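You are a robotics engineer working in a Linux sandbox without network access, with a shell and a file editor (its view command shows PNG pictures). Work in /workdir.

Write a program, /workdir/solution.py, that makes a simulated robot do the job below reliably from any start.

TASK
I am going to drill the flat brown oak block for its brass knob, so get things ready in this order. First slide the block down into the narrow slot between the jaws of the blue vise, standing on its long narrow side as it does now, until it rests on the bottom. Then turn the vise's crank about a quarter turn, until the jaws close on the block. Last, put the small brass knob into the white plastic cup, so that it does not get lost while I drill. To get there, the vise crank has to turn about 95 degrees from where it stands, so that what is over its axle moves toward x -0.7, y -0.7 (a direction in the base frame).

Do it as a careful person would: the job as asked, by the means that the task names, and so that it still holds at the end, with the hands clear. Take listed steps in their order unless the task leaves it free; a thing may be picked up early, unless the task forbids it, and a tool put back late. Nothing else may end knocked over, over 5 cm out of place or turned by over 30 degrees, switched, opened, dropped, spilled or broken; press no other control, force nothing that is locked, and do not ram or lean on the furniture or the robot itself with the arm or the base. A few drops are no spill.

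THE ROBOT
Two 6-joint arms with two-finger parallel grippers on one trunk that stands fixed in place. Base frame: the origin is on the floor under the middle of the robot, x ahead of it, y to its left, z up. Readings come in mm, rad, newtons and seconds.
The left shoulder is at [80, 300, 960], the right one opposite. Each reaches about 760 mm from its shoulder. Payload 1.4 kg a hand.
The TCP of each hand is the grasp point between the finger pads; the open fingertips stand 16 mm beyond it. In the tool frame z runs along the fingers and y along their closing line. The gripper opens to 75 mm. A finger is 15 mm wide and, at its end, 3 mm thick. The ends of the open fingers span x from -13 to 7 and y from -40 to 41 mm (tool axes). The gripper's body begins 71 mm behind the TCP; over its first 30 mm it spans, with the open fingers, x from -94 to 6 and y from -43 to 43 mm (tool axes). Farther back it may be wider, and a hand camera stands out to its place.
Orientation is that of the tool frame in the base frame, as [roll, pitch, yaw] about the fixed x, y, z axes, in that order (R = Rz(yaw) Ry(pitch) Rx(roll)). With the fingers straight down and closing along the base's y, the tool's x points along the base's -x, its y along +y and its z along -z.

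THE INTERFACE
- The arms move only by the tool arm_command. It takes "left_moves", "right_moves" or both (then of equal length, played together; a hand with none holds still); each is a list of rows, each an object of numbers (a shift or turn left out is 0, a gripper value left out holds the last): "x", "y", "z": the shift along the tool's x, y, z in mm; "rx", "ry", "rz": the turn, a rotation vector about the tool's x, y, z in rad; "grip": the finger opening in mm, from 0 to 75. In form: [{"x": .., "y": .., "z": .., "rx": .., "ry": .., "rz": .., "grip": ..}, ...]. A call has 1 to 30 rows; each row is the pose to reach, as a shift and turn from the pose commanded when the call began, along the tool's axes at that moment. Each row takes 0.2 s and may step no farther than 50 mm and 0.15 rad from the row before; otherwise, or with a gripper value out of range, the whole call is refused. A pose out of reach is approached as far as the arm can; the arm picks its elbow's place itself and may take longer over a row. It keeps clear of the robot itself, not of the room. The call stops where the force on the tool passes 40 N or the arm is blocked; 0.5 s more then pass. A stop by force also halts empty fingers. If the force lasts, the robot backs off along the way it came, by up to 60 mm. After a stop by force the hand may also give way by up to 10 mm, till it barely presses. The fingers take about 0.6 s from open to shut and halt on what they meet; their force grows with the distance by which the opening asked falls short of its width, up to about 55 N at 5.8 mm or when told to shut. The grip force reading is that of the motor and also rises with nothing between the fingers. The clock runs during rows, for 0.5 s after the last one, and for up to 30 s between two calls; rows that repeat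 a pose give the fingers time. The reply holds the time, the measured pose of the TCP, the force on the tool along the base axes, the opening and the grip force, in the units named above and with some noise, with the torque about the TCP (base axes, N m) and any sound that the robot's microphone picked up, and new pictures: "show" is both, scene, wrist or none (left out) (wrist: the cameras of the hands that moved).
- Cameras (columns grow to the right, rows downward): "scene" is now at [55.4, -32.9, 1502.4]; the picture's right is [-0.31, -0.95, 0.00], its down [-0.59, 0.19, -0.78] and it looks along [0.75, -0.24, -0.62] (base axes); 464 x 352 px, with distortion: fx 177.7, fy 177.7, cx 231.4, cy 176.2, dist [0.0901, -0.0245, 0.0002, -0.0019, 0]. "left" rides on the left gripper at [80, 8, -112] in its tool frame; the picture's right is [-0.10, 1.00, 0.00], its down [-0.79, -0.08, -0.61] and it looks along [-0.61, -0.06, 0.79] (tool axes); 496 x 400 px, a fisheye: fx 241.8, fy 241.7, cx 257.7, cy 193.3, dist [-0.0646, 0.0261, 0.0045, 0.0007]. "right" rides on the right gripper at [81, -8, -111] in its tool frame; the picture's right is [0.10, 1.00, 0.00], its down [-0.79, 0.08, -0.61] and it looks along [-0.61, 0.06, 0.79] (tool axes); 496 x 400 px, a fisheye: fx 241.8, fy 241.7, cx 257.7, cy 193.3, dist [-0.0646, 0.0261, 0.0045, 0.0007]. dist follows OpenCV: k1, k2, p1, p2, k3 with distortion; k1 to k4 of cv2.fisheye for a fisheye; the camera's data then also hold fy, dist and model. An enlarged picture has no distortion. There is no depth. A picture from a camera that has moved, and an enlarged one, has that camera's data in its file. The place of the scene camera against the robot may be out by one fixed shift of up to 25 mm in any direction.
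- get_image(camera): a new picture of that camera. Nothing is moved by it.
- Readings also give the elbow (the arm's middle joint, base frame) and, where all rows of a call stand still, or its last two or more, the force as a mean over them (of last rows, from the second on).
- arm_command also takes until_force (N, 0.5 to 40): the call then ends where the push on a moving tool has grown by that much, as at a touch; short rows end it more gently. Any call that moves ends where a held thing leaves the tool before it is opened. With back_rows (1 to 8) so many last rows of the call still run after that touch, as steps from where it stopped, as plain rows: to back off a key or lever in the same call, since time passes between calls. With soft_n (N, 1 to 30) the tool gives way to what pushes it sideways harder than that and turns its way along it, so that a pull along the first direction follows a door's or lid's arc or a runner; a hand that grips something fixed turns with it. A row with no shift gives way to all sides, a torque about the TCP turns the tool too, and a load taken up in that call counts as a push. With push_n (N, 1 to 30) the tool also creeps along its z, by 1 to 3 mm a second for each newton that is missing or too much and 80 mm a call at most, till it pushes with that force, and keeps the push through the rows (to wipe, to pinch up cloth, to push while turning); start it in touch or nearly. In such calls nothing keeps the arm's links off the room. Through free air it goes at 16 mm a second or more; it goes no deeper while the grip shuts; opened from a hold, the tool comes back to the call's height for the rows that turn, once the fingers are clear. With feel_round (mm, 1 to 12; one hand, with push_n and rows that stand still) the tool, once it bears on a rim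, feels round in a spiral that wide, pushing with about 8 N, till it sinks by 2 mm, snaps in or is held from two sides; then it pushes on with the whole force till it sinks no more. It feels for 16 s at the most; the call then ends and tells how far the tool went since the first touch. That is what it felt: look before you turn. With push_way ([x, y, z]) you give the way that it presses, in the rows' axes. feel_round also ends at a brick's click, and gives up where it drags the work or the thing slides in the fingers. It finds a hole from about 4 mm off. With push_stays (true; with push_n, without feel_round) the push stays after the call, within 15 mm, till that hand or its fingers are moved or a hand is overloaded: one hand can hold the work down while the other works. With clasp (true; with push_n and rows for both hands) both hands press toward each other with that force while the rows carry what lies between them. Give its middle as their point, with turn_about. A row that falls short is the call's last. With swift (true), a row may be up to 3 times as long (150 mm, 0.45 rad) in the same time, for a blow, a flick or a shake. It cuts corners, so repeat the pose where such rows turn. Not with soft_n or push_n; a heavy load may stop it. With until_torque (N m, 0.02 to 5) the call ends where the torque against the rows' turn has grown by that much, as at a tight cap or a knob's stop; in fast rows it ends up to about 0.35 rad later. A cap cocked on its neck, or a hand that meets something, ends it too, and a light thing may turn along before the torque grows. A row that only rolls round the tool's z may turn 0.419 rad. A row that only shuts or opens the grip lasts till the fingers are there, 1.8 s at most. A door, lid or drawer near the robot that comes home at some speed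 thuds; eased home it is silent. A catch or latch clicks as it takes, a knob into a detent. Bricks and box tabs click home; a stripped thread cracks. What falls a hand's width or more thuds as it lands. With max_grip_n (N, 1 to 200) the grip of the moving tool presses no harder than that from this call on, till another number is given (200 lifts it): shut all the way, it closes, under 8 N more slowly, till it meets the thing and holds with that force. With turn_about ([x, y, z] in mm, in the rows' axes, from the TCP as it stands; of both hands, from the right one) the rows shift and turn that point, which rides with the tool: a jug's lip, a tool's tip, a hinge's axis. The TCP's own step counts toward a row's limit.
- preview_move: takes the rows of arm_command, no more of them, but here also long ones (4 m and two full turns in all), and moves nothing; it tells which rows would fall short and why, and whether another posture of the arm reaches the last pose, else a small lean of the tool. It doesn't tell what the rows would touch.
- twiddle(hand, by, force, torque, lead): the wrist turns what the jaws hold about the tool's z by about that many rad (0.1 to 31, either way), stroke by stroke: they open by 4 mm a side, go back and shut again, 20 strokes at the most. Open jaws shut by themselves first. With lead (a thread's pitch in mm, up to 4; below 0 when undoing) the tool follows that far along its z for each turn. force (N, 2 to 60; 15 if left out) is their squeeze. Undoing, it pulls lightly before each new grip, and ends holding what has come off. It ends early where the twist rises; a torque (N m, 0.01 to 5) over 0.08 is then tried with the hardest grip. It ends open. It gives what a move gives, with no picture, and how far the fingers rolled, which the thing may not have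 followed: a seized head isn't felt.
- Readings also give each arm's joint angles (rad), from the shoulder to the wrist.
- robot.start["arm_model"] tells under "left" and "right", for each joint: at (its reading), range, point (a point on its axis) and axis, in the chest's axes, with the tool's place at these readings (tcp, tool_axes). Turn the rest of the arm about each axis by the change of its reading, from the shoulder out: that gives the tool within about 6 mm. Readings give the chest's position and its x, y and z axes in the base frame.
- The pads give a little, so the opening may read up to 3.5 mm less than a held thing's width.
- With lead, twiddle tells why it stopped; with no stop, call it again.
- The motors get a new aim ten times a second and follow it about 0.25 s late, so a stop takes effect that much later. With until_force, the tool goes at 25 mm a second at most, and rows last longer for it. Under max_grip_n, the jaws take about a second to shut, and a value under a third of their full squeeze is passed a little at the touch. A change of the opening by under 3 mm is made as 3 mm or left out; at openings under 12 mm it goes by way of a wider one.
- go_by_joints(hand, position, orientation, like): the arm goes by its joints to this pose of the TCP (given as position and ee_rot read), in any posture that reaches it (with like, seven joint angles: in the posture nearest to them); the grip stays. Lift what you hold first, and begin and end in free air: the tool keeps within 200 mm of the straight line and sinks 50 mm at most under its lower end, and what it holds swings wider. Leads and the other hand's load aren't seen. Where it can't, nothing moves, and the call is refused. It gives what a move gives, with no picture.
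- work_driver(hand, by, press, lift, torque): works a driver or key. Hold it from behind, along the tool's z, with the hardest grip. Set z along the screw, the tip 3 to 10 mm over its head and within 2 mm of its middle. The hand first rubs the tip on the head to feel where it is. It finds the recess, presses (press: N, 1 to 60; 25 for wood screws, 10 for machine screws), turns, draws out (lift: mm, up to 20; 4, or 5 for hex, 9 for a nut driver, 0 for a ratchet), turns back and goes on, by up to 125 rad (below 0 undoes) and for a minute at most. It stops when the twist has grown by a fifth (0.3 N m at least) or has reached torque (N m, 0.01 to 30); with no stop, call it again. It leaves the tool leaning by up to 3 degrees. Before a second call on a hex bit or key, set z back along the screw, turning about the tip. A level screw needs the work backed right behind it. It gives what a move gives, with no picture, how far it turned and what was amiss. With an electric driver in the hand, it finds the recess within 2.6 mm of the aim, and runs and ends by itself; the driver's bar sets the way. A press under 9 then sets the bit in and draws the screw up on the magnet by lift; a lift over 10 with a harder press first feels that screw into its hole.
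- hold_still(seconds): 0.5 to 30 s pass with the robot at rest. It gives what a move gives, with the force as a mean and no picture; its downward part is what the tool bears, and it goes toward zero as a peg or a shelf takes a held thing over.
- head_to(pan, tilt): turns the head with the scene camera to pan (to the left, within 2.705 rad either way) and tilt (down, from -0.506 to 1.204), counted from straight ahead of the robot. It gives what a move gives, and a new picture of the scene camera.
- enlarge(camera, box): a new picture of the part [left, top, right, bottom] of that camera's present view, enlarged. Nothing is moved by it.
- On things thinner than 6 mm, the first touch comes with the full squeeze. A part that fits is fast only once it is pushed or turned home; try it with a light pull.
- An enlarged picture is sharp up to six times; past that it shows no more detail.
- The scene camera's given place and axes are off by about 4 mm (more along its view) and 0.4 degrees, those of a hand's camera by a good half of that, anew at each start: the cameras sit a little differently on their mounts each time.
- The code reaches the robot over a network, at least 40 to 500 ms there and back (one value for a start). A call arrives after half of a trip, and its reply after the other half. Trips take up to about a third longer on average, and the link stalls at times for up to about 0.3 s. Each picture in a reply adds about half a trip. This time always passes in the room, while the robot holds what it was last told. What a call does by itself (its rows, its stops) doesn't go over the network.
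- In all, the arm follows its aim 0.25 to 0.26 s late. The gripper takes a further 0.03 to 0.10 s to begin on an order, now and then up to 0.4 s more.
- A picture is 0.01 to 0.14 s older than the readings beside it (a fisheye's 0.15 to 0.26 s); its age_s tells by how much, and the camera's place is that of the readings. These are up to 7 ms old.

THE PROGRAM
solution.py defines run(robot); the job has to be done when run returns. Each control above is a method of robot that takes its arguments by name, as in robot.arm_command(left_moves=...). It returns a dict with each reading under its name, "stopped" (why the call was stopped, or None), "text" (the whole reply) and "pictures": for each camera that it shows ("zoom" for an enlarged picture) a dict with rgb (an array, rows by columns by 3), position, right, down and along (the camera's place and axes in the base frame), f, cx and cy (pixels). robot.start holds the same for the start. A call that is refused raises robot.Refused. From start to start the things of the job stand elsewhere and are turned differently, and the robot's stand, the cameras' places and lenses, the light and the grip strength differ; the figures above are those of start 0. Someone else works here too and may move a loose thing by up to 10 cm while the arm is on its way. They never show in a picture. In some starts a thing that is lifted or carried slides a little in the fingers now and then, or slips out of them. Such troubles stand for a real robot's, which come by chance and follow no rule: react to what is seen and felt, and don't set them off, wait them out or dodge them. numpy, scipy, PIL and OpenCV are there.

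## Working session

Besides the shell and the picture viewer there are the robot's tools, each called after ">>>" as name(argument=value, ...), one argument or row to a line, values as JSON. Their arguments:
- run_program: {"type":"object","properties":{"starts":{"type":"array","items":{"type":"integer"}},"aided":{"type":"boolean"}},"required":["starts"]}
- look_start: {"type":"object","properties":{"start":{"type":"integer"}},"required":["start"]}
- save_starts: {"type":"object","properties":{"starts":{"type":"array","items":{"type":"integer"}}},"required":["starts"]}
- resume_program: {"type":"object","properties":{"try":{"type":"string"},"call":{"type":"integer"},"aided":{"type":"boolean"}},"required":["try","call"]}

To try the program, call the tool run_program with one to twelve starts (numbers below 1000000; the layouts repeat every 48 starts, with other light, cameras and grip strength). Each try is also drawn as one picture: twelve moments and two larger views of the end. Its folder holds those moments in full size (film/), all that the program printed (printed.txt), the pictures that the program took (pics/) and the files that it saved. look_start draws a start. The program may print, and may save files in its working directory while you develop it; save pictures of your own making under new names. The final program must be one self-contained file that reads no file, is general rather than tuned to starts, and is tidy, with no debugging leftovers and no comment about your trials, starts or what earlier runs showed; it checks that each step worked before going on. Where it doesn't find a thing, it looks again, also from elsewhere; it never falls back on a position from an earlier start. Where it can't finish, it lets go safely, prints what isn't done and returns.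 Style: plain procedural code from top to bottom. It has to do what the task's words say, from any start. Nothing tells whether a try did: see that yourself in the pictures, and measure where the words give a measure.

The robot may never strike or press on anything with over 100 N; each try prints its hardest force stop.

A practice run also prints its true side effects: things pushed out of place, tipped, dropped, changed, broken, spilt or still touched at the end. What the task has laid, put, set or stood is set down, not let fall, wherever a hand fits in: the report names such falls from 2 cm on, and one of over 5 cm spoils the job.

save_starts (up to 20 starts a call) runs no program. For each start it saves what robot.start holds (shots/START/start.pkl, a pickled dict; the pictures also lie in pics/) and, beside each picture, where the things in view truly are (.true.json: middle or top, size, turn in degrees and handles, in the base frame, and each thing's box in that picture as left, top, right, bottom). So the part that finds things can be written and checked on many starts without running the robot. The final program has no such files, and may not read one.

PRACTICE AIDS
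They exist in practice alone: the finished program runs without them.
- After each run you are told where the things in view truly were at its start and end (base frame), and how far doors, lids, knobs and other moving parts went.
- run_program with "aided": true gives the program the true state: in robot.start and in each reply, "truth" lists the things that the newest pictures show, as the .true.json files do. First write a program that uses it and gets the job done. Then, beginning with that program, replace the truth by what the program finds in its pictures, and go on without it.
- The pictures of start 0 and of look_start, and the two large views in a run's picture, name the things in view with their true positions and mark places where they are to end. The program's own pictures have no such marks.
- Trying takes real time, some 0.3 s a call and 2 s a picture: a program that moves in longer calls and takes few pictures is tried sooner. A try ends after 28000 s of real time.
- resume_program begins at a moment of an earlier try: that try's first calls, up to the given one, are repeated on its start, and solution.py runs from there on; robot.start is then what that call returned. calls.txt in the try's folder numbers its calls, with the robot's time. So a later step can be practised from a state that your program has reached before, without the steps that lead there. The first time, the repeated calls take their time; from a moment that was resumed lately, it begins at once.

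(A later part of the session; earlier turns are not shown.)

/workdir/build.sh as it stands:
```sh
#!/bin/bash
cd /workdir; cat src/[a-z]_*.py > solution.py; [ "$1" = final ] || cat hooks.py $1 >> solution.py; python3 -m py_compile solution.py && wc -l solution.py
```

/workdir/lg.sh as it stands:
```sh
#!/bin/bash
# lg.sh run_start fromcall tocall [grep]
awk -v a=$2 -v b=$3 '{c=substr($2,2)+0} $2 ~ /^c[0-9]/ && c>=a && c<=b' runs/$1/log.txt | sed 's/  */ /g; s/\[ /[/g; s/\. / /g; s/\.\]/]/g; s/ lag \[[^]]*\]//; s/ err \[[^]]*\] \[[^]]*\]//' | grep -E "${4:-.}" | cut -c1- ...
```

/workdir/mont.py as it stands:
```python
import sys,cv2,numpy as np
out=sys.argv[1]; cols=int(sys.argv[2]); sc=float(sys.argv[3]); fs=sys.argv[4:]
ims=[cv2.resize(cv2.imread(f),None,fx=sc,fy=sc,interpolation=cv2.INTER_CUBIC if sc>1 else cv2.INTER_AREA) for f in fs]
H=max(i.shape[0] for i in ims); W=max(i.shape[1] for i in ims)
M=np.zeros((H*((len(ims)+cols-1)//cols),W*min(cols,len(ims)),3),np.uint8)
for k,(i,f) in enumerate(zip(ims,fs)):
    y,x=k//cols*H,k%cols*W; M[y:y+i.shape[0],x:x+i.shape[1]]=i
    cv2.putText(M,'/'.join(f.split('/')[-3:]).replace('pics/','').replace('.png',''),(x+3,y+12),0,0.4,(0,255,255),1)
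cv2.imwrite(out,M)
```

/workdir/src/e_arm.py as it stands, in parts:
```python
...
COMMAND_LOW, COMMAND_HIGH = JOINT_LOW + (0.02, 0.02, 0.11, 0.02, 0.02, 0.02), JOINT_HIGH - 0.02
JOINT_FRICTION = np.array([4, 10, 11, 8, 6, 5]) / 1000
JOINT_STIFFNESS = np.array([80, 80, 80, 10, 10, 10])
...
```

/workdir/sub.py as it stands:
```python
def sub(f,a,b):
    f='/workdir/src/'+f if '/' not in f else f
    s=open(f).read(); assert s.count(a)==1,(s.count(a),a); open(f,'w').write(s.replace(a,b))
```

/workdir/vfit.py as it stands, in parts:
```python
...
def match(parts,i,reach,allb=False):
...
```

>>> run_program(
  starts=[63,59,80,48,51,53,54,56],
  aided=true,
)

```text
start 63: the program ran to its end; ended at 375 s after 511 calls; force stops 0; side effects: oak block on the floor; picture: runs/042_start63/film.png
truly, at the start (base frame, mm): oak block middle [622.0, -136.0, 917.0], turned 90.0 degrees; vise jaws top [731.0, 4.0, 958.0], turned -135.0 degrees; vise crank middle [625.0, 111.0, 960.0], turned to 0.0 degrees (shut 0.0, open 360.0); cabinet knob middle [524.0, -244.0, 893.0], turned -22.0 degrees; oil measuring cup middle [716.0, -308.0, 930.0], turned -33.0 degrees; drive sprocket middle [481.0, -410.0, 886.0], turned 45.0 degrees; drive sprocket middle [382.0, -509.0, 886.0], turned 45.0 degrees; rag cabinet top drawer middle [631.0, -349.0, 713.0], slid to -0.0 (shut 0.0, open 392.0); valve cover middle [530.0, -601.0, 902.0], turned 45.0 degrees; vise jaw middle [700.0, 36.0, 968.0], slid to 0.0 (shut 0.0, open 42.0)
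truly, at the end (base frame, mm): oak block middle [328.0, 570.0, 15.0], turned -154.0 degrees; vise jaws top [731.0, 4.0, 958.0], turned -135.0 degrees; vise crank middle [625.0, 111.0, 960.0], turned to 0.0 degrees (shut 0.0, open 360.0); cabinet knob middle [500.0, -285.0, 893.0], turned 6.0 degrees; oil measuring cup middle [716.0, -308.0, 930.0], turned -33.0 degrees; drive sprocket middle [382.0, -509.0, 886.0], turned 45.0 degrees; drive sprocket middle [481.0, -410.0, 886.0], turned 45.0 degrees; valve cover middle [530.0, -601.0, 902.0], turned 45.0 degrees; washer heat dial middle [-1.0, -748.0, 800.0], turned to -0.0 degrees (shut 0.0, open 80.0)
truly, parts that move: vise crank turns from 0 (shut) to 360 (open) degrees: 0 at the start, 0 to 0 on the way, 0 at the end; rag cabinet top drawer slides from 0 (shut) to 392 (open) mm: -0 at the start, -0 to -0 on the way, -0 at the end; vise jaw slides from 0 (shut) to 42 (open) mm: 0 at the start, 0 to 0 on the way, 0 at the end; spray bottle trigger turns from 0 (shut) to 20 (open) degrees: -0 at the start, -0 to -0 on the way, -0 at the end; washer heat dial turns from 0 (shut) to 80 (open) degrees: -0 at the start, -0 to -0 on the way, -0 at the end
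 71.9 c66 SLIP block 3.2 s after grip [  35.4 -173.   105.1] yaw -45.8 tilt 3.8 | true [-391.   47. -781.] yaw 19 tilt 71
Trouble: the block has slipped out of the fingers
Trouble: the block is not to be seen
Trouble: the block is not to be seen
Trouble: the block is not to be seen
Trouble: the block is not to be seen
Trouble: the block is not to be seen
Trouble: the block is not to be seen
Trouble: the block is not to be seen
Not done: the block is not in the vise, the crank is not turned, the knob is not in the cup.
t 375 calls 511  71.9 c66 STOP row 5 (right hand): the held thing left the tool; the comman

start 59: the program ran to its end; ended at 261 s after 168 calls; force stops 0; side effects: none; picture: runs/042_start59/film.png
truly, at the start (base frame, mm): oak block middle [645.0, -181.0, 917.0], turned -91.0 degrees; vise jaws top [731.0, -66.0, 958.0], turned -135.0 degrees; vise crank middle [625.0, 40.0, 960.0], turned to 0.0 degrees (shut 0.0, open 360.0); cabinet knob middle [432.0, -385.0, 893.0], turned 35.0 degrees; oil measuring cup middle [560.0, -372.0, 930.0], turned -31.0 degrees; drive sprocket middle [472.0, -489.0, 886.0], turned 45.0 degrees; drive sprocket middle [373.0, -588.0, 886.0], turned 45.0 degrees; rag cabinet top drawer middle [631.0, -419.0, 713.0], slid to -0.0 (shut 0.0, open 392.0); valve cover middle [522.0, -680.0, 902.0], turned 45.0 degrees; vise jaw middle [700.0, -35.0, 968.0], slid to 0.0 (shut 0.0, open 42.0)
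truly, at the end (base frame, mm): oak block middle [735.0, -71.0, 995.0], turned -135.0 degrees; vise crank middle [605.0, 18.0, 927.0], turned to 95.6 degrees (shut 0.0, open 360.0); cabinet knob middle [557.0, -369.0, 897.0], turned 36.0 degrees; oil measuring cup middle [559.0, -372.0, 930.0], turned -31.0 degrees; drive sprocket middle [373.0, -588.0, 886.0], turned 45.0 degrees; drive sprocket middle [472.0, -489.0, 886.0], turned 45.0 degrees; valve cover middle [522.0, -680.0, 902.0], turned 45.0 degrees
truly, parts that move: vise crank turns from 0 (shut) to 360 (open) degrees: 0 at the start, -0.2 to 95.6 on the way, 95.6 at the end; rag cabinet top drawer slides from 0 (shut) to 392 (open) mm: -0 at the start, -0 to -0 on the way, -0 at the end; vise jaw slides from 0 (shut) to 42 (open) mm: 0 at the start, 0 to 1.2 on the way, 1.2 at the end; rag cabinet second drawer slides from 0 (shut) to 392 (open) mm: 0 at the start, 0 to 0 on the way, 0 at the end; spray bottle trigger turns from 0 (shut) to 20 (open) degrees: -0 at the start, -0 to -0 on the way, -0 at the end
Done.
t 258 calls 168 190.4 c122 STOP row 4 (left hand): the arm was blocked (hand on something o

start 80: the program ran to its end; ended at 229 s after 170 calls; force stops 0; side effects: none; picture: runs/042_start80/film.png
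truly, at the start (base frame, mm): oak block middle [647.0, -111.0, 917.0], turned 81.0 degrees; vise jaws top [731.0, 4.0, 958.0], turned -135.0 degrees; vise crank middle [625.0, 111.0, 960.0], turned to 0.0 degrees (shut 0.0, open 360.0); cabinet knob middle [558.0, -206.0, 893.0], turned 21.0 degrees; oil measuring cup middle [697.0, -293.0, 930.0], turned 59.0 degrees; drive sprocket middle [493.0, -398.0, 886.0], turned 45.0 degrees; drive sprocket middle [394.0, -497.0, 886.0], turned 45.0 degrees; rag cabinet top drawer middle [631.0, -349.0, 713.0], slid to -0.0 (shut 0.0, open 392.0); valve cover middle [542.0, -589.0, 902.0], turned 45.0 degrees; vise jaw middle [700.0, 36.0, 968.0], slid to 0.0 (shut 0.0, open 42.0)
truly, at the end (base frame, mm): oak block middle [735.0, 2.0, 995.0], turned 46.0 degrees; vise crank middle [605.0, 89.0, 926.0], turned to 96.9 degrees (shut 0.0, open 360.0); cabinet knob middle [711.0, -292.0, 897.0], turned 11.0 degrees; oil measuring cup middle [698.0, -293.0, 930.0], turned 59.0 degrees; drive sprocket middle [394.0, -497.0, 886.0], turned 45.0 degrees; drive sprocket middle [493.0, -398.0, 886.0], turned 45.0 degrees; valve cover middle [542.0, -589.0, 902.0], turned 45.0 degrees; washer heat dial middle [-1.0, -748.0, 800.0], turned to -0.0 degrees (shut 0.0, open 80.0)
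truly, parts that move: vise crank turns from 0 (shut) to 360 (open) degrees: 0 at the start, -0.1 to 96.9 on the way, 96.9 at the end; rag cabinet top drawer slides from 0 (shut) to 392 (open) mm: -0 at the start, -0 to -0 on the way, -0 at the end; vise jaw slides from 0 (shut) to 42 (open) mm: 0 at the start, 0 to 1.2 on the way, 1.2 at the end; washer heat dial turns from 0 (shut) to 80 (open) degrees: -0 at the start, -0 to -0 on the way, -0 at the end; rag cabinet second drawer slides from 0 (shut) to 392 (open) mm: 0 at the start, 0 to 0 on the way, 0 at the end; spray bottle trigger turns from 0 (shut) to 20 (open) degrees: -0 at the start, -0 to -0 on the way, -0 at the end
Done.
t 228 calls 170

start 48: the program ran to its end; ended at 245 s after 168 calls; force stops 0; side effects: none; picture: runs/042_start48/film.png
truly, at the start (base frame, mm): oak block middle [625.0, -195.0, 917.0], turned -123.0 degrees; vise jaws top [731.0, -66.0, 958.0], turned -135.0 degrees; vise crank middle [625.0, 40.0, 960.0], turned to 0.0 degrees (shut 0.0, open 360.0); cabinet knob middle [595.0, -343.0, 893.0], turned 73.0 degrees; oil measuring cup middle [728.0, -378.0, 930.0], turned 27.0 degrees; drive sprocket middle [508.0, -454.0, 886.0], turned 45.0 degrees; drive sprocket middle [409.0, -553.0, 886.0], turned 45.0 degrees; rag cabinet top drawer middle [631.0, -419.0, 713.0], slid to -0.0 (shut 0.0, open 392.0); valve cover middle [557.0, -645.0, 902.0], turned 45.0 degrees; vise jaw middle [700.0, -35.0, 968.0], slid to 0.0 (shut 0.0, open 42.0)
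truly, at the end (base frame, mm): oak block middle [735.0, -66.0, 995.0], turned -134.0 degrees; vise crank middle [605.0, 18.0, 926.0], turned to 98.1 degrees (shut 0.0, open 360.0); cabinet knob middle [723.0, -379.0, 897.0], turned 77.0 degrees; oil measuring cup middle [731.0, -378.0, 930.0], turned 27.0 degrees; drive sprocket middle [409.0, -553.0, 886.0], turned 45.0 degrees; drive sprocket middle [508.0, -454.0, 886.0], turned 45.0 degrees; valve cover middle [557.0, -645.0, 902.0], turned 45.0 degrees; washer heat dial middle [-1.0, -819.0, 800.0], turned to -0.0 degrees (shut 0.0, open 80.0)
truly, parts that move: vise crank turns from 0 (shut) to 360 (open) degrees: 0 at the start, -0.1 to 98.1 on the way, 98.1 at the end; rag cabinet top drawer slides from 0 (shut) to 392 (open) mm: -0 at the start, -0 to -0 on the way, -0 at the end; vise jaw slides from 0 (shut) to 42 (open) mm: 0 at the start, 0 to 1.2 on the way, 1.2 at the end; washer heat dial turns from 0 (shut) to 80 (open) degrees: -0 at the start, -0 to -0 on the way, -0 at the end; spray bottle trigger turns from 0 (shut) to 20 (open) degrees: -0 at the start, -0 to -0 on the way, -0 at the end; rag cabinet second drawer slides from 0 (shut) to 392 (open) mm: 0 at the start, 0 to 0 on the way, 0 at the end; hand cleaner pump slides from 0 (shut) to 15 (open) mm: -0 at the start, -0 to -0 on the way, -0 at the end
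Done.
t 242 calls 168 169.0 c119 STOP row 4 (left hand): the arm was blocked (hand on something o

start 51: the program ran to its end; ended at 168 s after 148 calls; force stops 0; side effects: none; picture: runs/042_start51/film.png
truly, at the start (base frame, mm): oak block middle [623.0, -139.0, 917.0], turned 31.0 degrees; vise jaws top [696.0, -31.0, 958.0], turned -135.0 degrees; vise crank middle [589.0, 75.0, 960.0], turned to 0.0 degrees (shut 0.0, open 360.0); cabinet knob middle [487.0, -276.0, 893.0], turned -164.0 degrees; oil measuring cup middle [570.0, -327.0, 930.0], turned -152.0 degrees; drive sprocket middle [450.0, -441.0, 886.0], turned 45.0 degrees; drive sprocket middle [351.0, -540.0, 886.0], turned 45.0 degrees; rag cabinet top drawer middle [596.0, -384.0, 713.0], slid to -0.0 (shut 0.0, open 392.0); valve cover middle [500.0, -631.0, 902.0], turned 45.0 degrees; vise jaw middle [664.0, 0.0, 968.0], slid to 0.0 (shut 0.0, open 42.0)
truly, at the end (base frame, mm): oak block middle [700.0, -35.0, 995.0], turned 45.0 degrees; vise crank middle [569.0, 53.0, 927.0], turned to 94.9 degrees (shut 0.0, open 360.0); cabinet knob middle [565.0, -331.0, 897.0], turned -156.0 degrees; oil measuring cup middle [558.0, -325.0, 930.0], turned -154.0 degrees; drive sprocket middle [351.0, -540.0, 886.0], turned 45.0 degrees; drive sprocket middle [450.0, -441.0, 886.0], turned 45.0 degrees; valve cover middle [500.0, -631.0, 902.0], turned 45.0 degrees; washer heat dial middle [-37.0, -784.0, 800.0], turned to -0.0 degrees (shut 0.0, open 80.0)
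truly, parts that move: vise crank turns from 0 (shut) to 360 (open) degrees: 0 at the start, -0.3 to 94.9 on the way, 94.9 at the end; rag cabinet top drawer slides from 0 (shut) to 392 (open) mm: -0 at the start, -0 to -0 on the way, -0 at the end; vise jaw slides from 0 (shut) to 42 (open) mm: 0 at the start, 0 to 1.3 on the way, 1.3 at the end; rag cabinet second drawer slides from 0 (shut) to 392 (open) mm: 0 at the start, 0 to 0 on the way, 0 at the end; spray bottle trigger turns from 0 (shut) to 20 (open) degrees: -0 at the start, -0 to -0 on the way, -0 at the end; washer heat dial turns from 0 (shut) to 80 (open) degrees: -0 at the start, -0 to -0 on the way, -0 at the end
Done.
t 168 calls 148

start 53: the program ran to its end; ended at 191 s after 165 calls; force stops 0; side effects: none; picture: runs/042_start53/film.png
truly, at the start (base frame, mm): oak block middle [580.0, -168.0, 917.0], turned 46.0 degrees; vise jaws top [696.0, -31.0, 958.0], turned -135.0 degrees; vise crank middle [589.0, 75.0, 960.0], turned to 0.0 degrees (shut 0.0, open 360.0); cabinet knob middle [549.0, -362.0, 893.0], turned 45.0 degrees; oil measuring cup middle [703.0, -273.0, 930.0], turned 90.0 degrees; drive sprocket middle [461.0, -430.0, 886.0], turned 45.0 degrees; drive sprocket middle [362.0, -529.0, 886.0], turned 45.0 degrees; rag cabinet top drawer middle [596.0, -384.0, 713.0], slid to -0.0 (shut 0.0, open 392.0); valve cover middle [511.0, -621.0, 902.0], turned 45.0 degrees; vise jaw middle [664.0, 0.0, 968.0], slid to 0.0 (shut 0.0, open 42.0)
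truly, at the end (base frame, mm): oak block middle [699.0, -34.0, 995.0], turned 46.0 degrees; vise crank middle [569.0, 54.0, 926.0], turned to 97.4 degrees (shut 0.0, open 360.0); cabinet knob middle [707.0, -272.0, 897.0], turned 59.0 degrees; oil measuring cup middle [703.0, -273.0, 930.0], turned 90.0 degrees; drive sprocket middle [362.0, -529.0, 886.0], turned 45.0 degrees; drive sprocket middle [461.0, -430.0, 886.0], turned 45.0 degrees; valve cover middle [511.0, -621.0, 902.0], turned 45.0 degrees; washer heat dial middle [-37.0, -784.0, 800.0], turned to -0.0 degrees (shut 0.0, open 80.0)
truly, parts that move: vise crank turns from 0 (shut) to 360 (open) degrees: 0 at the start, -0.4 to 97.5 on the way, 97.4 at the end; rag cabinet top drawer slides from 0 (shut) to 392 (open) mm: -0 at the start, -0 to -0 on the way, -0 at the end; vise jaw slides from 0 (shut) to 42 (open) mm: 0 at the start, 0 to 1.2 on the way, 1.2 at the end; spray bottle trigger turns from 0 (shut) to 20 (open) degrees: -0 at the start, -0 to -0 on the way, -0 at the end; rag cabinet second drawer slides from 0 (shut) to 392 (open) mm: 0 at the start, 0 to 0 on the way, 0 at the end; hand cleaner pump slides from 0 (shut) to 15 (open) mm: -0 at the start, -0 to -0 on the way, -0 at the end; washer heat dial turns from 0 (shut) to 80 (open) degrees: -0 at the start, -0 to -0 on the way, -0 at the end
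Done.
t 190 calls 165

start 54: the program ran to its end; ended at 204 s after 162 calls; force stops 0; side effects: none; picture: runs/042_start54/film.png
truly, at the start (base frame, mm): oak block middle [554.0, -197.0, 917.0], turned 72.0 degrees; vise jaws top [731.0, 4.0, 958.0], turned -135.0 degrees; vise crank middle [625.0, 111.0, 960.0], turned to 0.0 degrees (shut 0.0, open 360.0); cabinet knob middle [448.0, -291.0, 893.0], turned 135.0 degrees; oil measuring cup middle [629.0, -366.0, 930.0], turned -134.0 degrees; drive sprocket middle [386.0, -505.0, 886.0], turned 45.0 degrees; drive sprocket middle [287.0, -604.0, 886.0], turned 45.0 degrees; rag cabinet top drawer middle [631.0, -349.0, 713.0], slid to -0.0 (shut 0.0, open 392.0); vise jaw middle [700.0, 36.0, 968.0], slid to 0.0 (shut 0.0, open 42.0); valve cover middle [436.0, -696.0, 902.0], turned 45.0 degrees
truly, at the end (base frame, mm): oak block middle [735.0, 3.0, 995.0], turned 46.0 degrees; vise crank middle [605.0, 89.0, 926.0], turned to 96.7 degrees (shut 0.0, open 360.0); cabinet knob middle [649.0, -367.0, 897.0], turned 132.0 degrees; oil measuring cup middle [638.0, -366.0, 930.0], turned -133.0 degrees; drive sprocket middle [287.0, -604.0, 886.0], turned 45.0 degrees; drive sprocket middle [386.0, -505.0, 886.0], turned 45.0 degrees; valve cover middle [436.0, -696.0, 902.0], turned 45.0 degrees; washer heat dial middle [-1.0, -748.0, 800.0], turned to -0.0 degrees (shut 0.0, open 80.0)
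truly, parts that move: vise crank turns from 0 (shut) to 360 (open) degrees: 0 at the start, -0.1 to 96.8 on the way, 96.7 at the end; rag cabinet top drawer slides from 0 (shut) to 392 (open) mm: -0 at the start, -0 to -0 on the way, -0 at the end; vise jaw slides from 0 (shut) to 42 (open) mm: 0 at the start, 0 to 1.4 on the way, 1.4 at the end; washer heat dial turns from 0 (shut) to 80 (open) degrees: -0 at the start, -0 to -0 on the way, -0 at the end; rag cabinet second drawer slides from 0 (shut) to 392 (open) mm: 0 at the start, 0 to 0 on the way, 0 at the end; spray bottle trigger turns from 0 (shut) to 20 (open) degrees: -0 at the start, -0 to -0 on the way, -0 at the end
Done.
t 202 calls 162

start 56: the program ran to its end; ended at 239 s after 195 calls; force stops 0; side effects: none; picture: runs/042_start56/film.png
truly, at the start (base frame, mm): oak block middle [642.0, -95.0, 917.0], turned -138.0 degrees; vise jaws top [731.0, 4.0, 958.0], turned -135.0 degrees; vise crank middle [625.0, 111.0, 960.0], turned to 0.0 degrees (shut 0.0, open 360.0); cabinet knob middle [590.0, -204.0, 893.0], turned 46.0 degrees; oil measuring cup middle [609.0, -313.0, 930.0], turned 8.0 degrees; drive sprocket middle [483.0, -408.0, 886.0], turned 45.0 degrees; drive sprocket middle [384.0, -507.0, 886.0], turned 45.0 degrees; rag cabinet top drawer middle [631.0, -349.0, 713.0], slid to -0.0 (shut 0.0, open 392.0); valve cover middle [532.0, -599.0, 902.0], turned 45.0 degrees; vise jaw middle [700.0, 36.0, 968.0], slid to 0.0 (shut 0.0, open 42.0)
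truly, at the end (base frame, mm): oak block middle [735.0, 4.0, 995.0], turned -134.0 degrees; vise crank middle [605.0, 89.0, 927.0], turned to 95.8 degrees (shut 0.0, open 360.0); cabinet knob middle [585.0, -376.0, 897.0], turned 10.0 degrees; oil measuring cup middle [588.0, -376.0, 930.0], turned 8.0 degrees; drive sprocket middle [384.0, -507.0, 886.0], turned 45.0 degrees; drive sprocket middle [483.0, -408.0, 886.0], turned 45.0 degrees; valve cover middle [532.0, -599.0, 902.0], turned 45.0 degrees; washer heat dial middle [-1.0, -748.0, 800.0], turned to -0.0 degrees (shut 0.0, open 80.0)
truly, parts that move: vise crank turns from 0 (shut) to 360 (open) degrees: 0 at the start, 0 to 95.8 on the way, 95.8 at the end; rag cabinet top drawer slides from 0 (shut) to 392 (open) mm: -0 at the start, -0 to -0 on the way, -0 at the end; vise jaw slides from 0 (shut) to 42 (open) mm: 0 at the start, 0 to 1.3 on the way, 1.3 at the end; washer heat dial turns from 0 (shut) to 80 (open) degrees: -0 at the start, -0 to -0 on the way, -0 at the end; rag cabinet second drawer slides from 0 (shut) to 392 (open) mm: 0 at the start, 0 to 0 on the way, 0 at the end; spray bottle trigger turns from 0 (shut) to 20 (open) degrees: -0 at the start, -0 to -0 on the way, -0 at the end
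185.4 c152 SLIP knob 2.8 s after grip [  43.9 -251.5  -29.7] | true [  55.9 -240.1  -65. ]
Trouble: the knob has slipped out of the fingers
Done.
t 238 calls 195 185.4 c152 STOP row 1 (right hand): the held thing left the tool; the comma
```

```bash
cd /workdir; ./lg.sh 042_start63 15 67 | cut -c1-150 | tail -32; ./lg.sh 042_start56 140 153 | cut -c1-150; ls runs/042_start63/o0[3-6]*
```

```text
 23.4 c27 move [39 -203 -17] miss [-0.2 0.3 -2.6] 0.4 F [4 -0 -1]
 23.4 c28 sight block sup 0.96 0.82 d [0.1 -0.3 -1.6] [18.8 -174.1 -39.4] yaw 44.9 tilt 0.0 | true [21.9 -176.5 -41 ] yaw 45 tilt 0 
 25.3 c30 move [39 -203 -17] miss [-0.8 0 0.7] 0.2 F [0 0 -2]
 25.3 c31 sight block sup 0.98 0.84 d [0.3 -0.3 -0 ] [18.6 -173.9 -39.9] yaw 45.0 tilt 0.0 | true [21.9 -176.5 -41 ] yaw 45 tilt 0 
 27.3 c32 grip 0 -> 29.6
 28.5 c33 move [39 -203 3] miss [-1 0.2 0.2] 0.4 F [-2 -0 -4]
 32.3 c34 move [6 -204 4] miss [-2.2 -1.2 2.2] 1.0 F [-2 -1 -2]
 32.3 c36 sight block sup 0.95 0.87 0.00 0.94 d [0.9 -0.7 1.3] [32.5 -177.7 -12.3] yaw -44.1 tilt 2.5 | true [35.4 -177.2 -14 ] yaw -45 tilt 2 
 34.1 c37 move [4 -206 -11] miss [0.1 0.8 0.2] 0.4 F [-3 -2 -1]
 35.3 c38 move [4 -206 -19] miss [-0.2 1 1.7] 0.4 F [-1 0 4]
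 36.8 c39 grip 55 -> 54.6
 36.8 c39 released
 45.0 c41 travel right [3 2 10 -4 -4 8]
 45.0 c42 inslot False 0.07 [30.1 -178.9 -39.5] yaw -44.9 tilt 0.4 | true [31.8 -177.9 -41 ] yaw -45 tilt 0
 45.0 c44 find block True [30.9 -179.3 -40.2] yaw -45.4 tilt 0.0 | true [31.8 -177.9 -41 ] yaw -45 tilt 0
 47.5 c45 grip 58.0 -> 57.6
 55.4 c47 travel right [-6 -0 -9 -2 -2 -15]
 55.4 c48 sight block sup 0.96 0.86 d [-1.8 -2.6 2.4] [31 -179.5 -40 ] yaw -45.4 tilt 0.0 | true [31.8 -177.9 -41 ] yaw -45 tilt 0 
 57.9 c50 move [-32 -242 -5] miss [-0.5 -1.8 -2.7] 0.4 F [0 2 4]
 57.9 c51 sight block sup 0.96 0.84 d [-2.5 0.3 -0.1] [33.7 -178.2 -39.6] yaw -45.3 tilt 0.0 | true [31.8 -177.9 -41 ] yaw -45 tilt 0 
 61.3 c54 move [2 -209 -8] miss [0.1 0.5 -1.1] 0.4 F [0 0 -0]
 61.3 c55 sight block sup 0.95 0.84 d [1.1 -0.2 -2.9] [33.4 -178 -38.9] yaw -45.4 tilt 0.0 | true [31.8 -177.9 -41 ] yaw -45 tilt 0 
 64.0 c58 move [2 -209 -7] miss [0.3 -0.9 -1.6] 0.3 F [-4 -2 1]
 64.0 c59 sight block sup 0.96 0.83 d [1.2 -1.3 -0 ] [33.9 -177.1 -38.9] yaw -45.5 tilt 0.0 | true [31.8 -177.9 -41 ] yaw -45 tilt 0 
 66.9 c62 move [3 -208 -7] miss [1 1.4 2.1] 0.5 F [-1 -1 0]
 66.9 c63 sight block sup 0.91 0.83 d [0.5 0.2 -0.3] [34.6 -177 -38.7] yaw -45.5 tilt 0.0 | true [31.8 -177.9 -41 ] yaw -45 tilt 0 
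 68.7 c64 grip 0 -> 29.3
 70.1 c65 move [4 -206 34] miss [-0.3 -0 0.4] 0.1 F [1 -1 -5]
 71.9 c66 STOP stopped in row 5 (right hand): the held thing left the tool; the commanded pose is now the measured one
 71.9 c66 SLIP block 3.2 s after grip [35.4 -173 105.1] yaw -45.8 tilt 3.8 | true [-391 47 -781] yaw 19 tilt 71
 71.9 c66 TROUBLE in move the block has slipped out of the fingers
 73.1 c67 grip 50 -> 49.6
174.9 c140 move [44 -251 -56] miss [0.8 -0.7 -3.5] 0.2 F [8 2 0]
174.9 c141 sight knob sup 0.87 0.87 d [-0.1 -1 0.1] [47.9 -244.9 -64.2] | true [47.4 -247.2 -65 ] 
176.2 c142 move [45 -249 -56] miss [-0.6 -0.2 0.2] 0.3 F [8 0 -1]
176.2 c143 sight knob sup 0.93 0.86 d [1.5 -1.5 0.3] [47.7 -243.3 -64.3] | true [47.4 -247.2 -65 ] 
179.1 c146 move [45 -248 -57] miss [1.9 1.9 4.8] 0.6 F [-1 -0 -2]
179.1 c147 sight knob sup 0.92 0.84 d [0.7 1.4 -0.3] [48.3 -243.3 -64.4] | true [47.4 -247.2 -65 ] 
181.2 c148 move [45 -248 -69] miss [1.2 -1.5 5.4] 0.3 F [2 1 7]
181.2 c149 sight knob sup 0.77 0.87 d [-1.2 0.3 1.5] [49 -243.4 -64.4] | true [47.4 -247.2 -65 ] 
182.6 c150 grip 0 -> 30.0
184.3 c151 move [41 -254 -30] miss [0.1 -2.5 -0.7] 0.4 F [0 0 -4]
185.4 c152 STOP stopped in row 1 (right hand): the held thing left the tool; the commanded pose is now the measured one
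185.4 c152 SLIP knob 2.8 s after grip [43.9 -251.5 -29.7] | true [55.9 -240.1 -65 ]
185.4 c152 TROUBLE in move the knob has slipped out of the fingers
186.7 c153 grip 50 -> 50.5
runs/042_start63/o031_block0.png
runs/042_start63/o036_block0.png
runs/042_start63/o036_block1.png
runs/042_start63/o048_block0.png
runs/042_start63/o051_block0.png
runs/042_start63/o055_block0.png
runs/042_start63/o059_block0.png
runs/042_start63/o063_block0.png
```

```bash
cd /workdir; python3 mont.py m.png 3 1.05 runs/042_start63/o063_block0.png $(ls runs/042_start56/o149_knob0.png) $(ls runs/042_start56/o*_cup0.png | tail -1) $(ls runs/042_start53/o*_block0.png | tail -8 | head -1) $(ls runs/042_start53/o*_block0.png | tail -1) $(ls runs/042_start53/o*_cup0.png | tail -1); grep -h KNOB runs/042_*/log.txt | sed 's/.*KNOB//'; grep -H "SLIP" runs/*/log.txt | sed 's/runs.//; s/.log.txt//; s/  */ /g' | cut -c1-140
```

```text
 [ 160.9 -270.7   70.4] | true [ 163.6 -274.3   73. ]
 [ 209.4 -222.2   54.3] | true [ 213.1 -224.8   55. ]
 [  64.4 -336.3   79.3] | true [  61.5 -340.    78. ]
 [ 119.2 -299.5   65. ] | true [ 116.7 -304.6   65. ]
 [ 122.5 -220.4   63.2] | true [ 120.2 -221.9   65. ]
 [ 172.2 -171.1   55.7] | true [ 169.  -173.1   52. ]
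 [ 179.4 -339.6   70.4] | true [ 178.9 -337.7   69. ]
 [ 188.4 -336.8   59.9] | true [ 187.4 -336.3   60. ]
 [ 113.2 -414.    76.6] | true [ 113.8 -415.5   78. ]
 [ 172.3 -371.2   62.5] | true [ 173.2 -371.7   64. ]
 [  38.  -383.9   72. ] | true [  37.7 -383.2   74. ]
 [  91.  -339.8   59.8] | true [  91.4 -339.3   61. ]
 [ 138.8 -274.6   66.3] | true [ 137.2 -277.6   68. ]
 [ 191.4 -230.    56.2] | true [ 188.8 -233.1   57. ]
030_start12:141.6 c108 SLIP knob 3.5 s after grip [ 99.5 -375.5 17.9] | true [ 119.5 -404.2 -64. ]
030_start15: 60.2 c52 SLIP block 1.4 s after grip [ 38.4 -169. 22.5] yaw -44.7 tilt 4.1 | true [ 33.9 -174.4 -41. ] yaw -44 tilt 0
041_start63:192.6 c173 SLIP knob 2.2 s after grip [ 120. -354.7 -27.4] | true [ 113.8 -358.9 -65. ]
041_start63:218.7 c195 SLIP knob 4.2 s after grip [ 158.2 -279.7 82.9] | true [ 173.9 -263.5 -64. ]
041_start80:197.0 c142 SLIP knob 2.5 s after grip [ 25.2 -278. -30.7] | true [ 22.6 -279. -65. ]
042_start56:185.4 c152 SLIP knob 2.8 s after grip [ 43.9 -251.5 -29.7] | true [ 55.9 -240.1 -65. ]
042_start63: 71.9 c66 SLIP block 3.2 s after grip [ 35.4 -173. 105.1] yaw -45.8 tilt 3.8 | true [-391. 47. -781.] yaw 19 tilt 71
```

View /workdir/m.png

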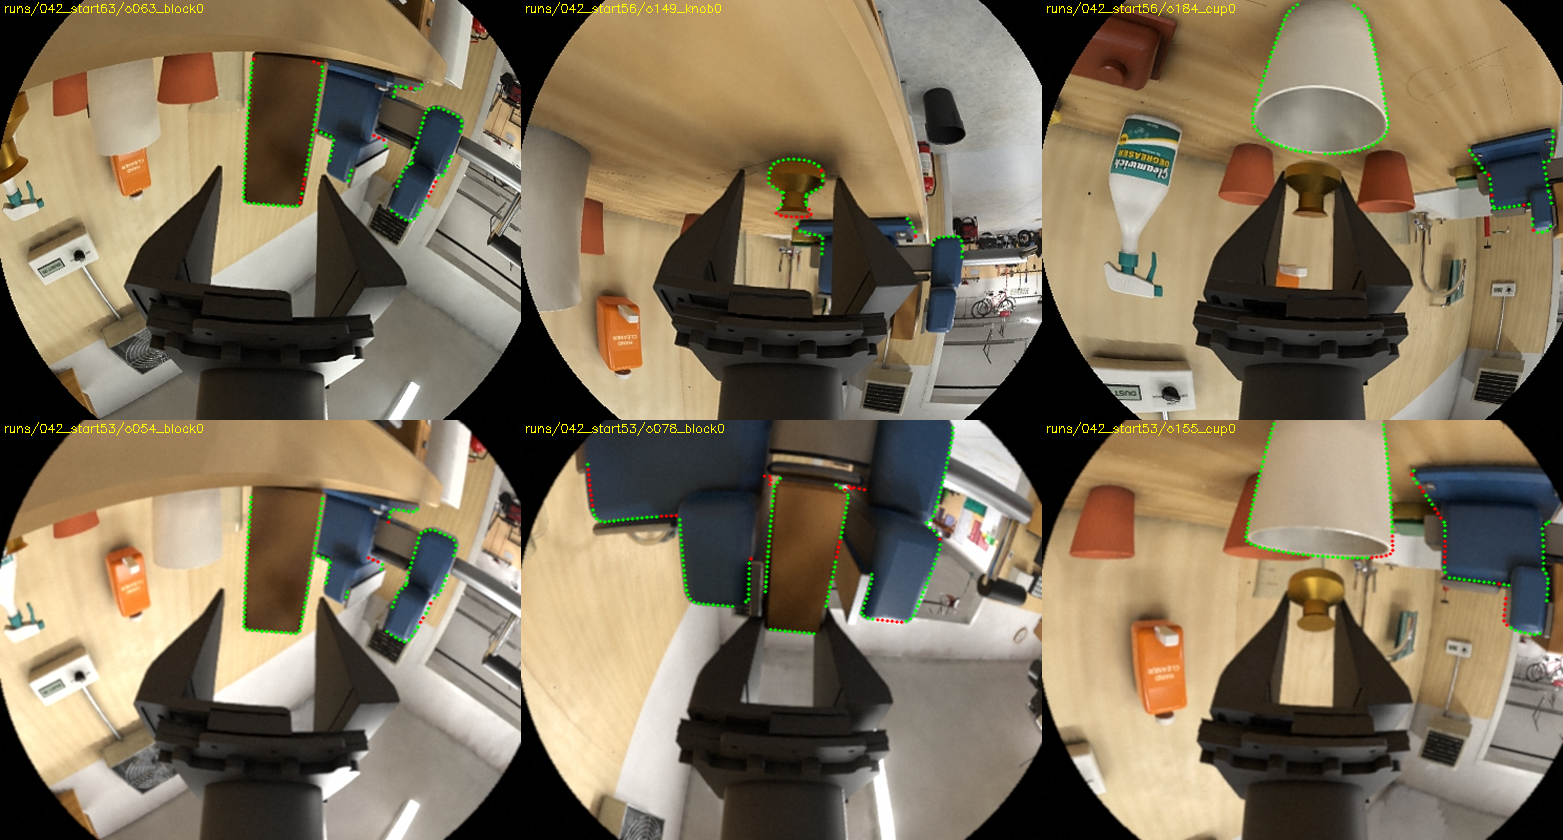

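```bash
cd /workdir; for s in 51 54; do grep -A12 -m1 "sight cup" runs/042_start$s/log.txt | sed 's/  */ /g; s/\[ /[/g; s/ lag \[[^]]*\]//; s/ err \[[^]]*\] \[[^]]*\]//; s/KNOB.*//' | cut -c1-130; done; cat > t15.py <<'E'
import numpy as np,glob
np.set_printoptions(suppress=True,precision=1,linewidth=170)
F=np.array([4,10,11,8,6,5])/1000
for f in sorted(glob.glob('runs/042_*/fol.txt')):
    D=np.loadtxt(f); D=D[D[:,1]==-1]
    q0,c,q,w,lag=[D[:,4+6*i:10+6*i] for i in range(5)]
    e=c-q; out=[]; res=[]
    for j in range(6):
        ok=(np.abs(q-q0).max(axis=1)[1:]<0.25)&(D[1:,3]==0)&(D[:-1,3]==0)
        s=np.sign(q-q0)[:,j]*(np.abs(q-q0)[:,j]>0.002)
        rev=ok&(s[1:]*s[:-1]<0)
        d=(np.diff(e[:,j])*s[1:])[rev]/2
        out.append('%4.1f±%.1f(%d)'%(1000*np.median(d),1000*np.std(d),rev.sum()))
    print(f[9:-8],*out)
E
python3 t15.py
```

```text
154.4 c135 sight cup sup 0.96 0.87 d [2.5 2.6 -1.7] [120.5 -298.7 -26.6] | true [120.2 -298.3 -28. ] 
156.3 c136 move [116. -302. 65.] miss [-0.8 0.1 1.2] 0.2 F [2. -1. 1.]
156.3 c137 sight cup sup 0.97 0.79 d [1. 0.2 -0.7] [121. -298.5 -26.8] | true [120.2 -298.3 -28. ] 
158.6 c139 move [117. -302. 38.] miss [-0.2 -0. -3.2] 0.5 F [2. -0. -1.]
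159.7 c140 move [117. -302. 21.] miss [-0.3 0.1 1.9] 0.1 F [8. -1. 0.]
160.9 c141 grip 42 -> 42.0
160.9 c141 released
162.7 c142 move [117. -302. 80.] miss [-1.3 -0.6 1.4] 0.7 F [-11. 1. -5.]
163.8 c143 move [63. -347. 80.] miss [1. 0.3 -0.7] 0.5 F [6. -0. 4.]
168.1 c144 travel right [-0. 2. -1. -4. -0. -3.]
168.1 c146 find cup True [110.7 -305.3 -26.2] | true [110.3 -305.3 -28. ]
168.1 c147 find knob False -
168.1 c148 inslot True 0.99 [6.3 0.6 36.3] yaw 0.4 tilt 0.0 | true [5.7 0.1 37. ] yaw 0 tilt 0
185.9 c148 sight cup sup 0.98 0.77 d [58.1 -2.6 -3.8] [185.6 -337. -27.2] | true [189.5 -334.2 -28. ] 
188.5 c150 move [184. -338. 63.] miss [-0.1 0.1 1. ] 0.2 F [-2. 0. 0.]
188.5 c151 sight cup sup 0.98 0.69 d [0.7 -0.6 -0.9] [185.6 -337. -27.2] | true [189.5 -334.2 -28. ] 
191.7 c153 move [184. -338. 37.] miss [-0.2 0.9 6. ] 0.4 F [8. -2. -0.]
193.2 c154 move [184. -338. 19.] miss [-0.6 -1.2 1.3] 0.4 F [4. -0. 1.]
194.3 c155 grip 42 -> 41.8
194.3 c155 released
196.2 c156 move [184. -338. 78.] miss [-0.6 0.8 -3. ] 0.6 F [0. 1. -1.]
197.5 c157 move [135. -379. 77.] miss [-0.9 -1.2 -8.2] 0.9 F [5. 0. -0.]
202.2 c158 travel right [-0. -1. 22. -2. -0. -8.]
202.2 c160 find cup True [195.3 -329.1 -27.2] | true [195.9 -327.8 -28. ]
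202.2 c161 find knob False -
202.2 c162 inslot True 0.98 [4. 1.6 36.6] yaw 0.8 tilt 0.0 | true [3.5 1.7 37. ] yaw 1 tilt 0
start48  1.6±1.0(2)  2.0±3.1(4)  4.6±3.8(12)  3.8±4.7(8)  3.1±1.7(6)  4.2±1.3(4)
start51  1.3±1.1(6)  5.1±0.0(1)  9.0±2.1(8)  7.3±3.4(6)  3.6±2.2(8)  3.0±1.9(4)
start53  0.7±1.3(11)  7.0±2.5(3)  6.9±4.1(19)  2.5±2.6(12)  3.6±1.6(7)  4.5±1.6(7)
start54  2.0±1.2(7) 10.4±3.2(5)  6.3±3.8(14)  3.2±2.6(12)  3.5±2.6(12)  3.3±1.9(5)
start56  2.2±1.4(8)  1.5±6.5(5)  6.1±5.0(20)  3.8±3.7(12)  3.6±2.5(18)  1.8±1.3(11)
start59  1.8±1.1(5) 15.1±0.0(1)  6.8±6.4(14)  3.4±4.0(7)  3.8±1.5(10)  3.2±2.8(6)
start63  0.1±1.8(3) 12.4±2.0(3)  7.3±1.5(9)  3.3±3.3(7)  3.3±1.4(8)  2.1±1.6(12)
start80  0.7±1.3(12)  3.3±2.9(6)  6.4±3.8(20)  1.8±5.0(13)  2.1±1.9(17)  2.2±1.2(7)
```

```bash
cd /workdir; cat > t15.py <<'E'
import numpy as np,glob
np.set_printoptions(suppress=True,precision=1,linewidth=170)
Ds=[np.loadtxt(f) for f in sorted(glob.glob('runs/042_*/fol.txt'))]
Ds=[D[D[:,1]==-1] for D in Ds]
import cv2
ims=[]
for j in range(6):
    best=[]; 
    for sig in (1,2,3,5,8,12,20,30):
      for mode in (0,1):
        A=[];B=[];S=[]
        for D in Ds:
            q0,c,q=[D[:,4+6*i+j] for i in range(3)]; e=c-q; w=0; W=[]
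            for d in q-q0:
                w=np.clip(w+d*1000/sig,-1,1) if mode==0 else np.sign(d)+(w-np.sign(d))*np.exp(-abs(d)*1000/sig); W.append(w)
            ok=(np.abs(D[:,16:22]-D[:,4:10]).max(axis=1)[1:]<0.25)&(D[1:,3]==D[:-1,3])
            A.append(np.diff(W)[ok]);B.append(1000*np.diff(e)[ok]);S.append(1000*(q-q0)[1:][ok])
        A=np.concatenate(A);B=np.concatenate(B)
        fs=np.arange(0,16,.5); L=[np.abs(B-f*A).mean() for f in fs]; best.append((min(L),sig,mode,fs[np.argmin(L)]))
        if sig==3 and mode==0: cur=np.abs(B-[4,10,11,8,6,5][j]*A).mean(); raw=np.abs(B).mean()
    best.sort(); print(j,'raw %.1f cur %.1f'%(raw,cur),['%.2f s%d m%d f%.1f'%b for b in best[:4]])
    im=np.full((400,500,3),255,np.uint8); cv2.line(im,(250,0),(250,400),(200,200,200)); cv2.line(im,(0,200),(500,200),(200,200,200))
    for D in Ds:
        q0,c,q=[D[:,4+6*i+j] for i in range(3)]; ok=(D[:,3]==0)
        e=1000*(c-q); m=np.median(e[ok])
        for d,x in zip((1000*(q-q0))[ok],e[ok]-m): cv2.circle(im,(int(250+np.clip(d,-60,60)*4),int(200-x*7)),2,(255,0,0),-1)
    ims.append(im)
cv2.imwrite('m.png',np.vstack([np.hstack(ims[:3]),np.hstack(ims[3:])]))
E
python3 t15.py
```

```text
0 raw 2.5 cur 2.4 ['2.02 s5 m1 f2.5', '2.03 s8 m1 f3.0', '2.06 s3 m1 f2.0', '2.07 s12 m1 f4.0']
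1 raw 7.8 cur 7.5 ['7.21 s1 m1 f4.5', '7.25 s1 m0 f4.0', '7.26 s2 m1 f5.5', '7.30 s2 m0 f5.0']
2 raw 11.8 cur 9.9 ['7.76 s1 m1 f7.0', '7.76 s1 m0 f7.0', '7.82 s2 m1 f7.0', '7.85 s2 m0 f7.0']
3 raw 8.6 cur 8.6 ['7.64 s1 m1 f4.0', '7.64 s2 m1 f4.5', '7.65 s2 m0 f4.0', '7.66 s3 m1 f4.0']
4 raw 5.8 cur 5.3 ['4.37 s1 m1 f3.0', '4.38 s2 m1 f3.0', '4.39 s1 m0 f3.0', '4.39 s3 m1 f3.5']
5 raw 3.9 cur 3.8 ['3.14 s1 m1 f2.0', '3.15 s2 m1 f2.5', '3.15 s1 m0 f2.0', '3.17 s2 m0 f2.5']
```

View /workdir/m.png

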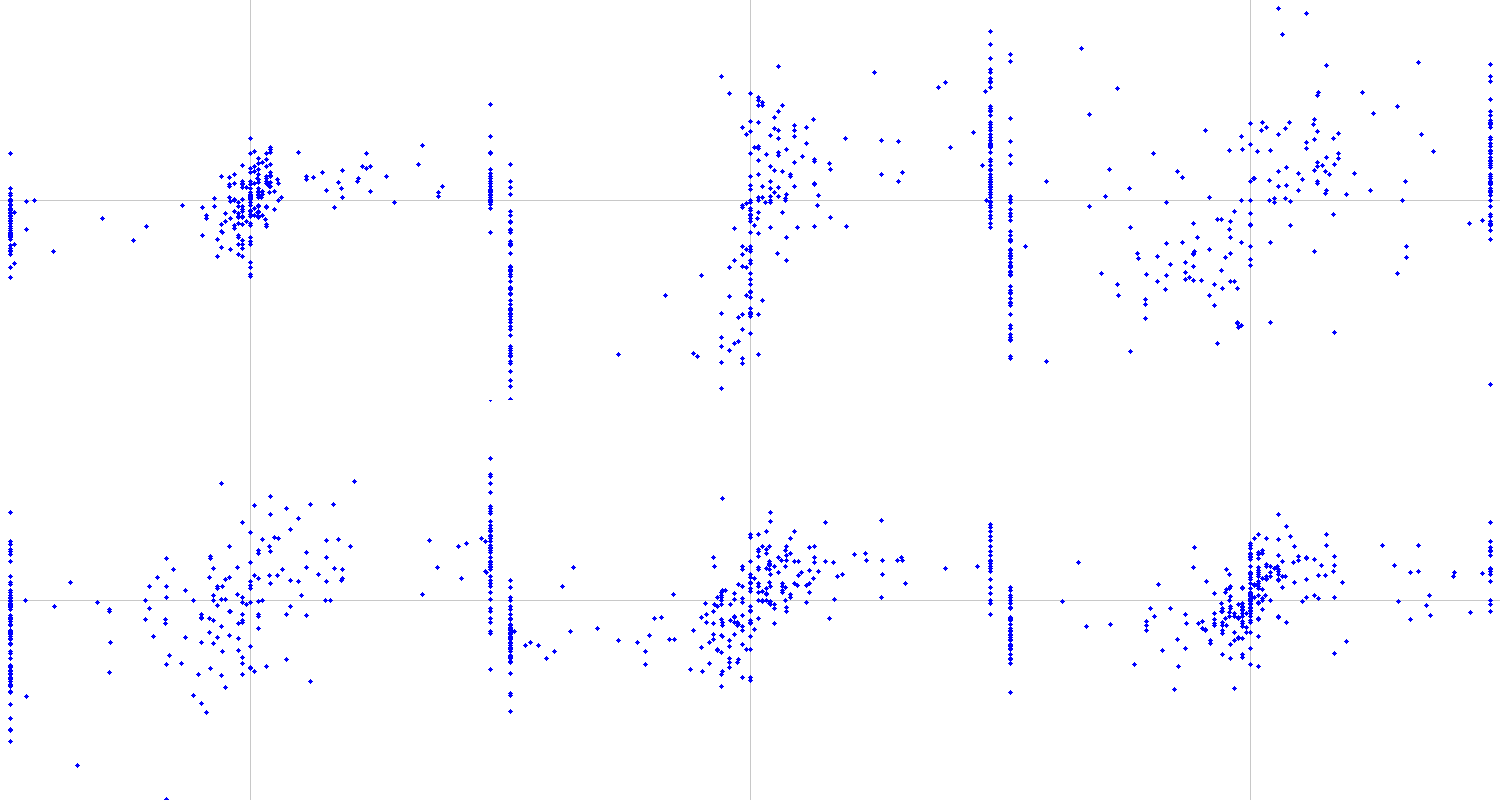

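```bash
cd /workdir; python3 - <<'E'
from sub import sub
sub('e_arm.py','np.array([4, 10, 11, 8, 6, 5]) / 1000','np.array([2.5, 8, 7, 4.5, 3.5, 2.5]) / 1000')
E
./build.sh; cat > st.sh <<'E'
#!/bin/bash
for r in /workdir/runs/$1_*; do awk -v r=${r##*/} '/  move/{m=$0} /sight/{n=$4} /grip 0 -> [1-9]/{ match(m,/miss \[[^]]*\]/); printf "%s %s; ", substr(n,1,2), substr(m,RSTART+5,RLENGTH-5)} END{print r}' $r/log.txt | sed 's/  */ /g; s/\[ /[/g'; done
E
chmod +x st.sh
```

```text
1509 solution.py
```

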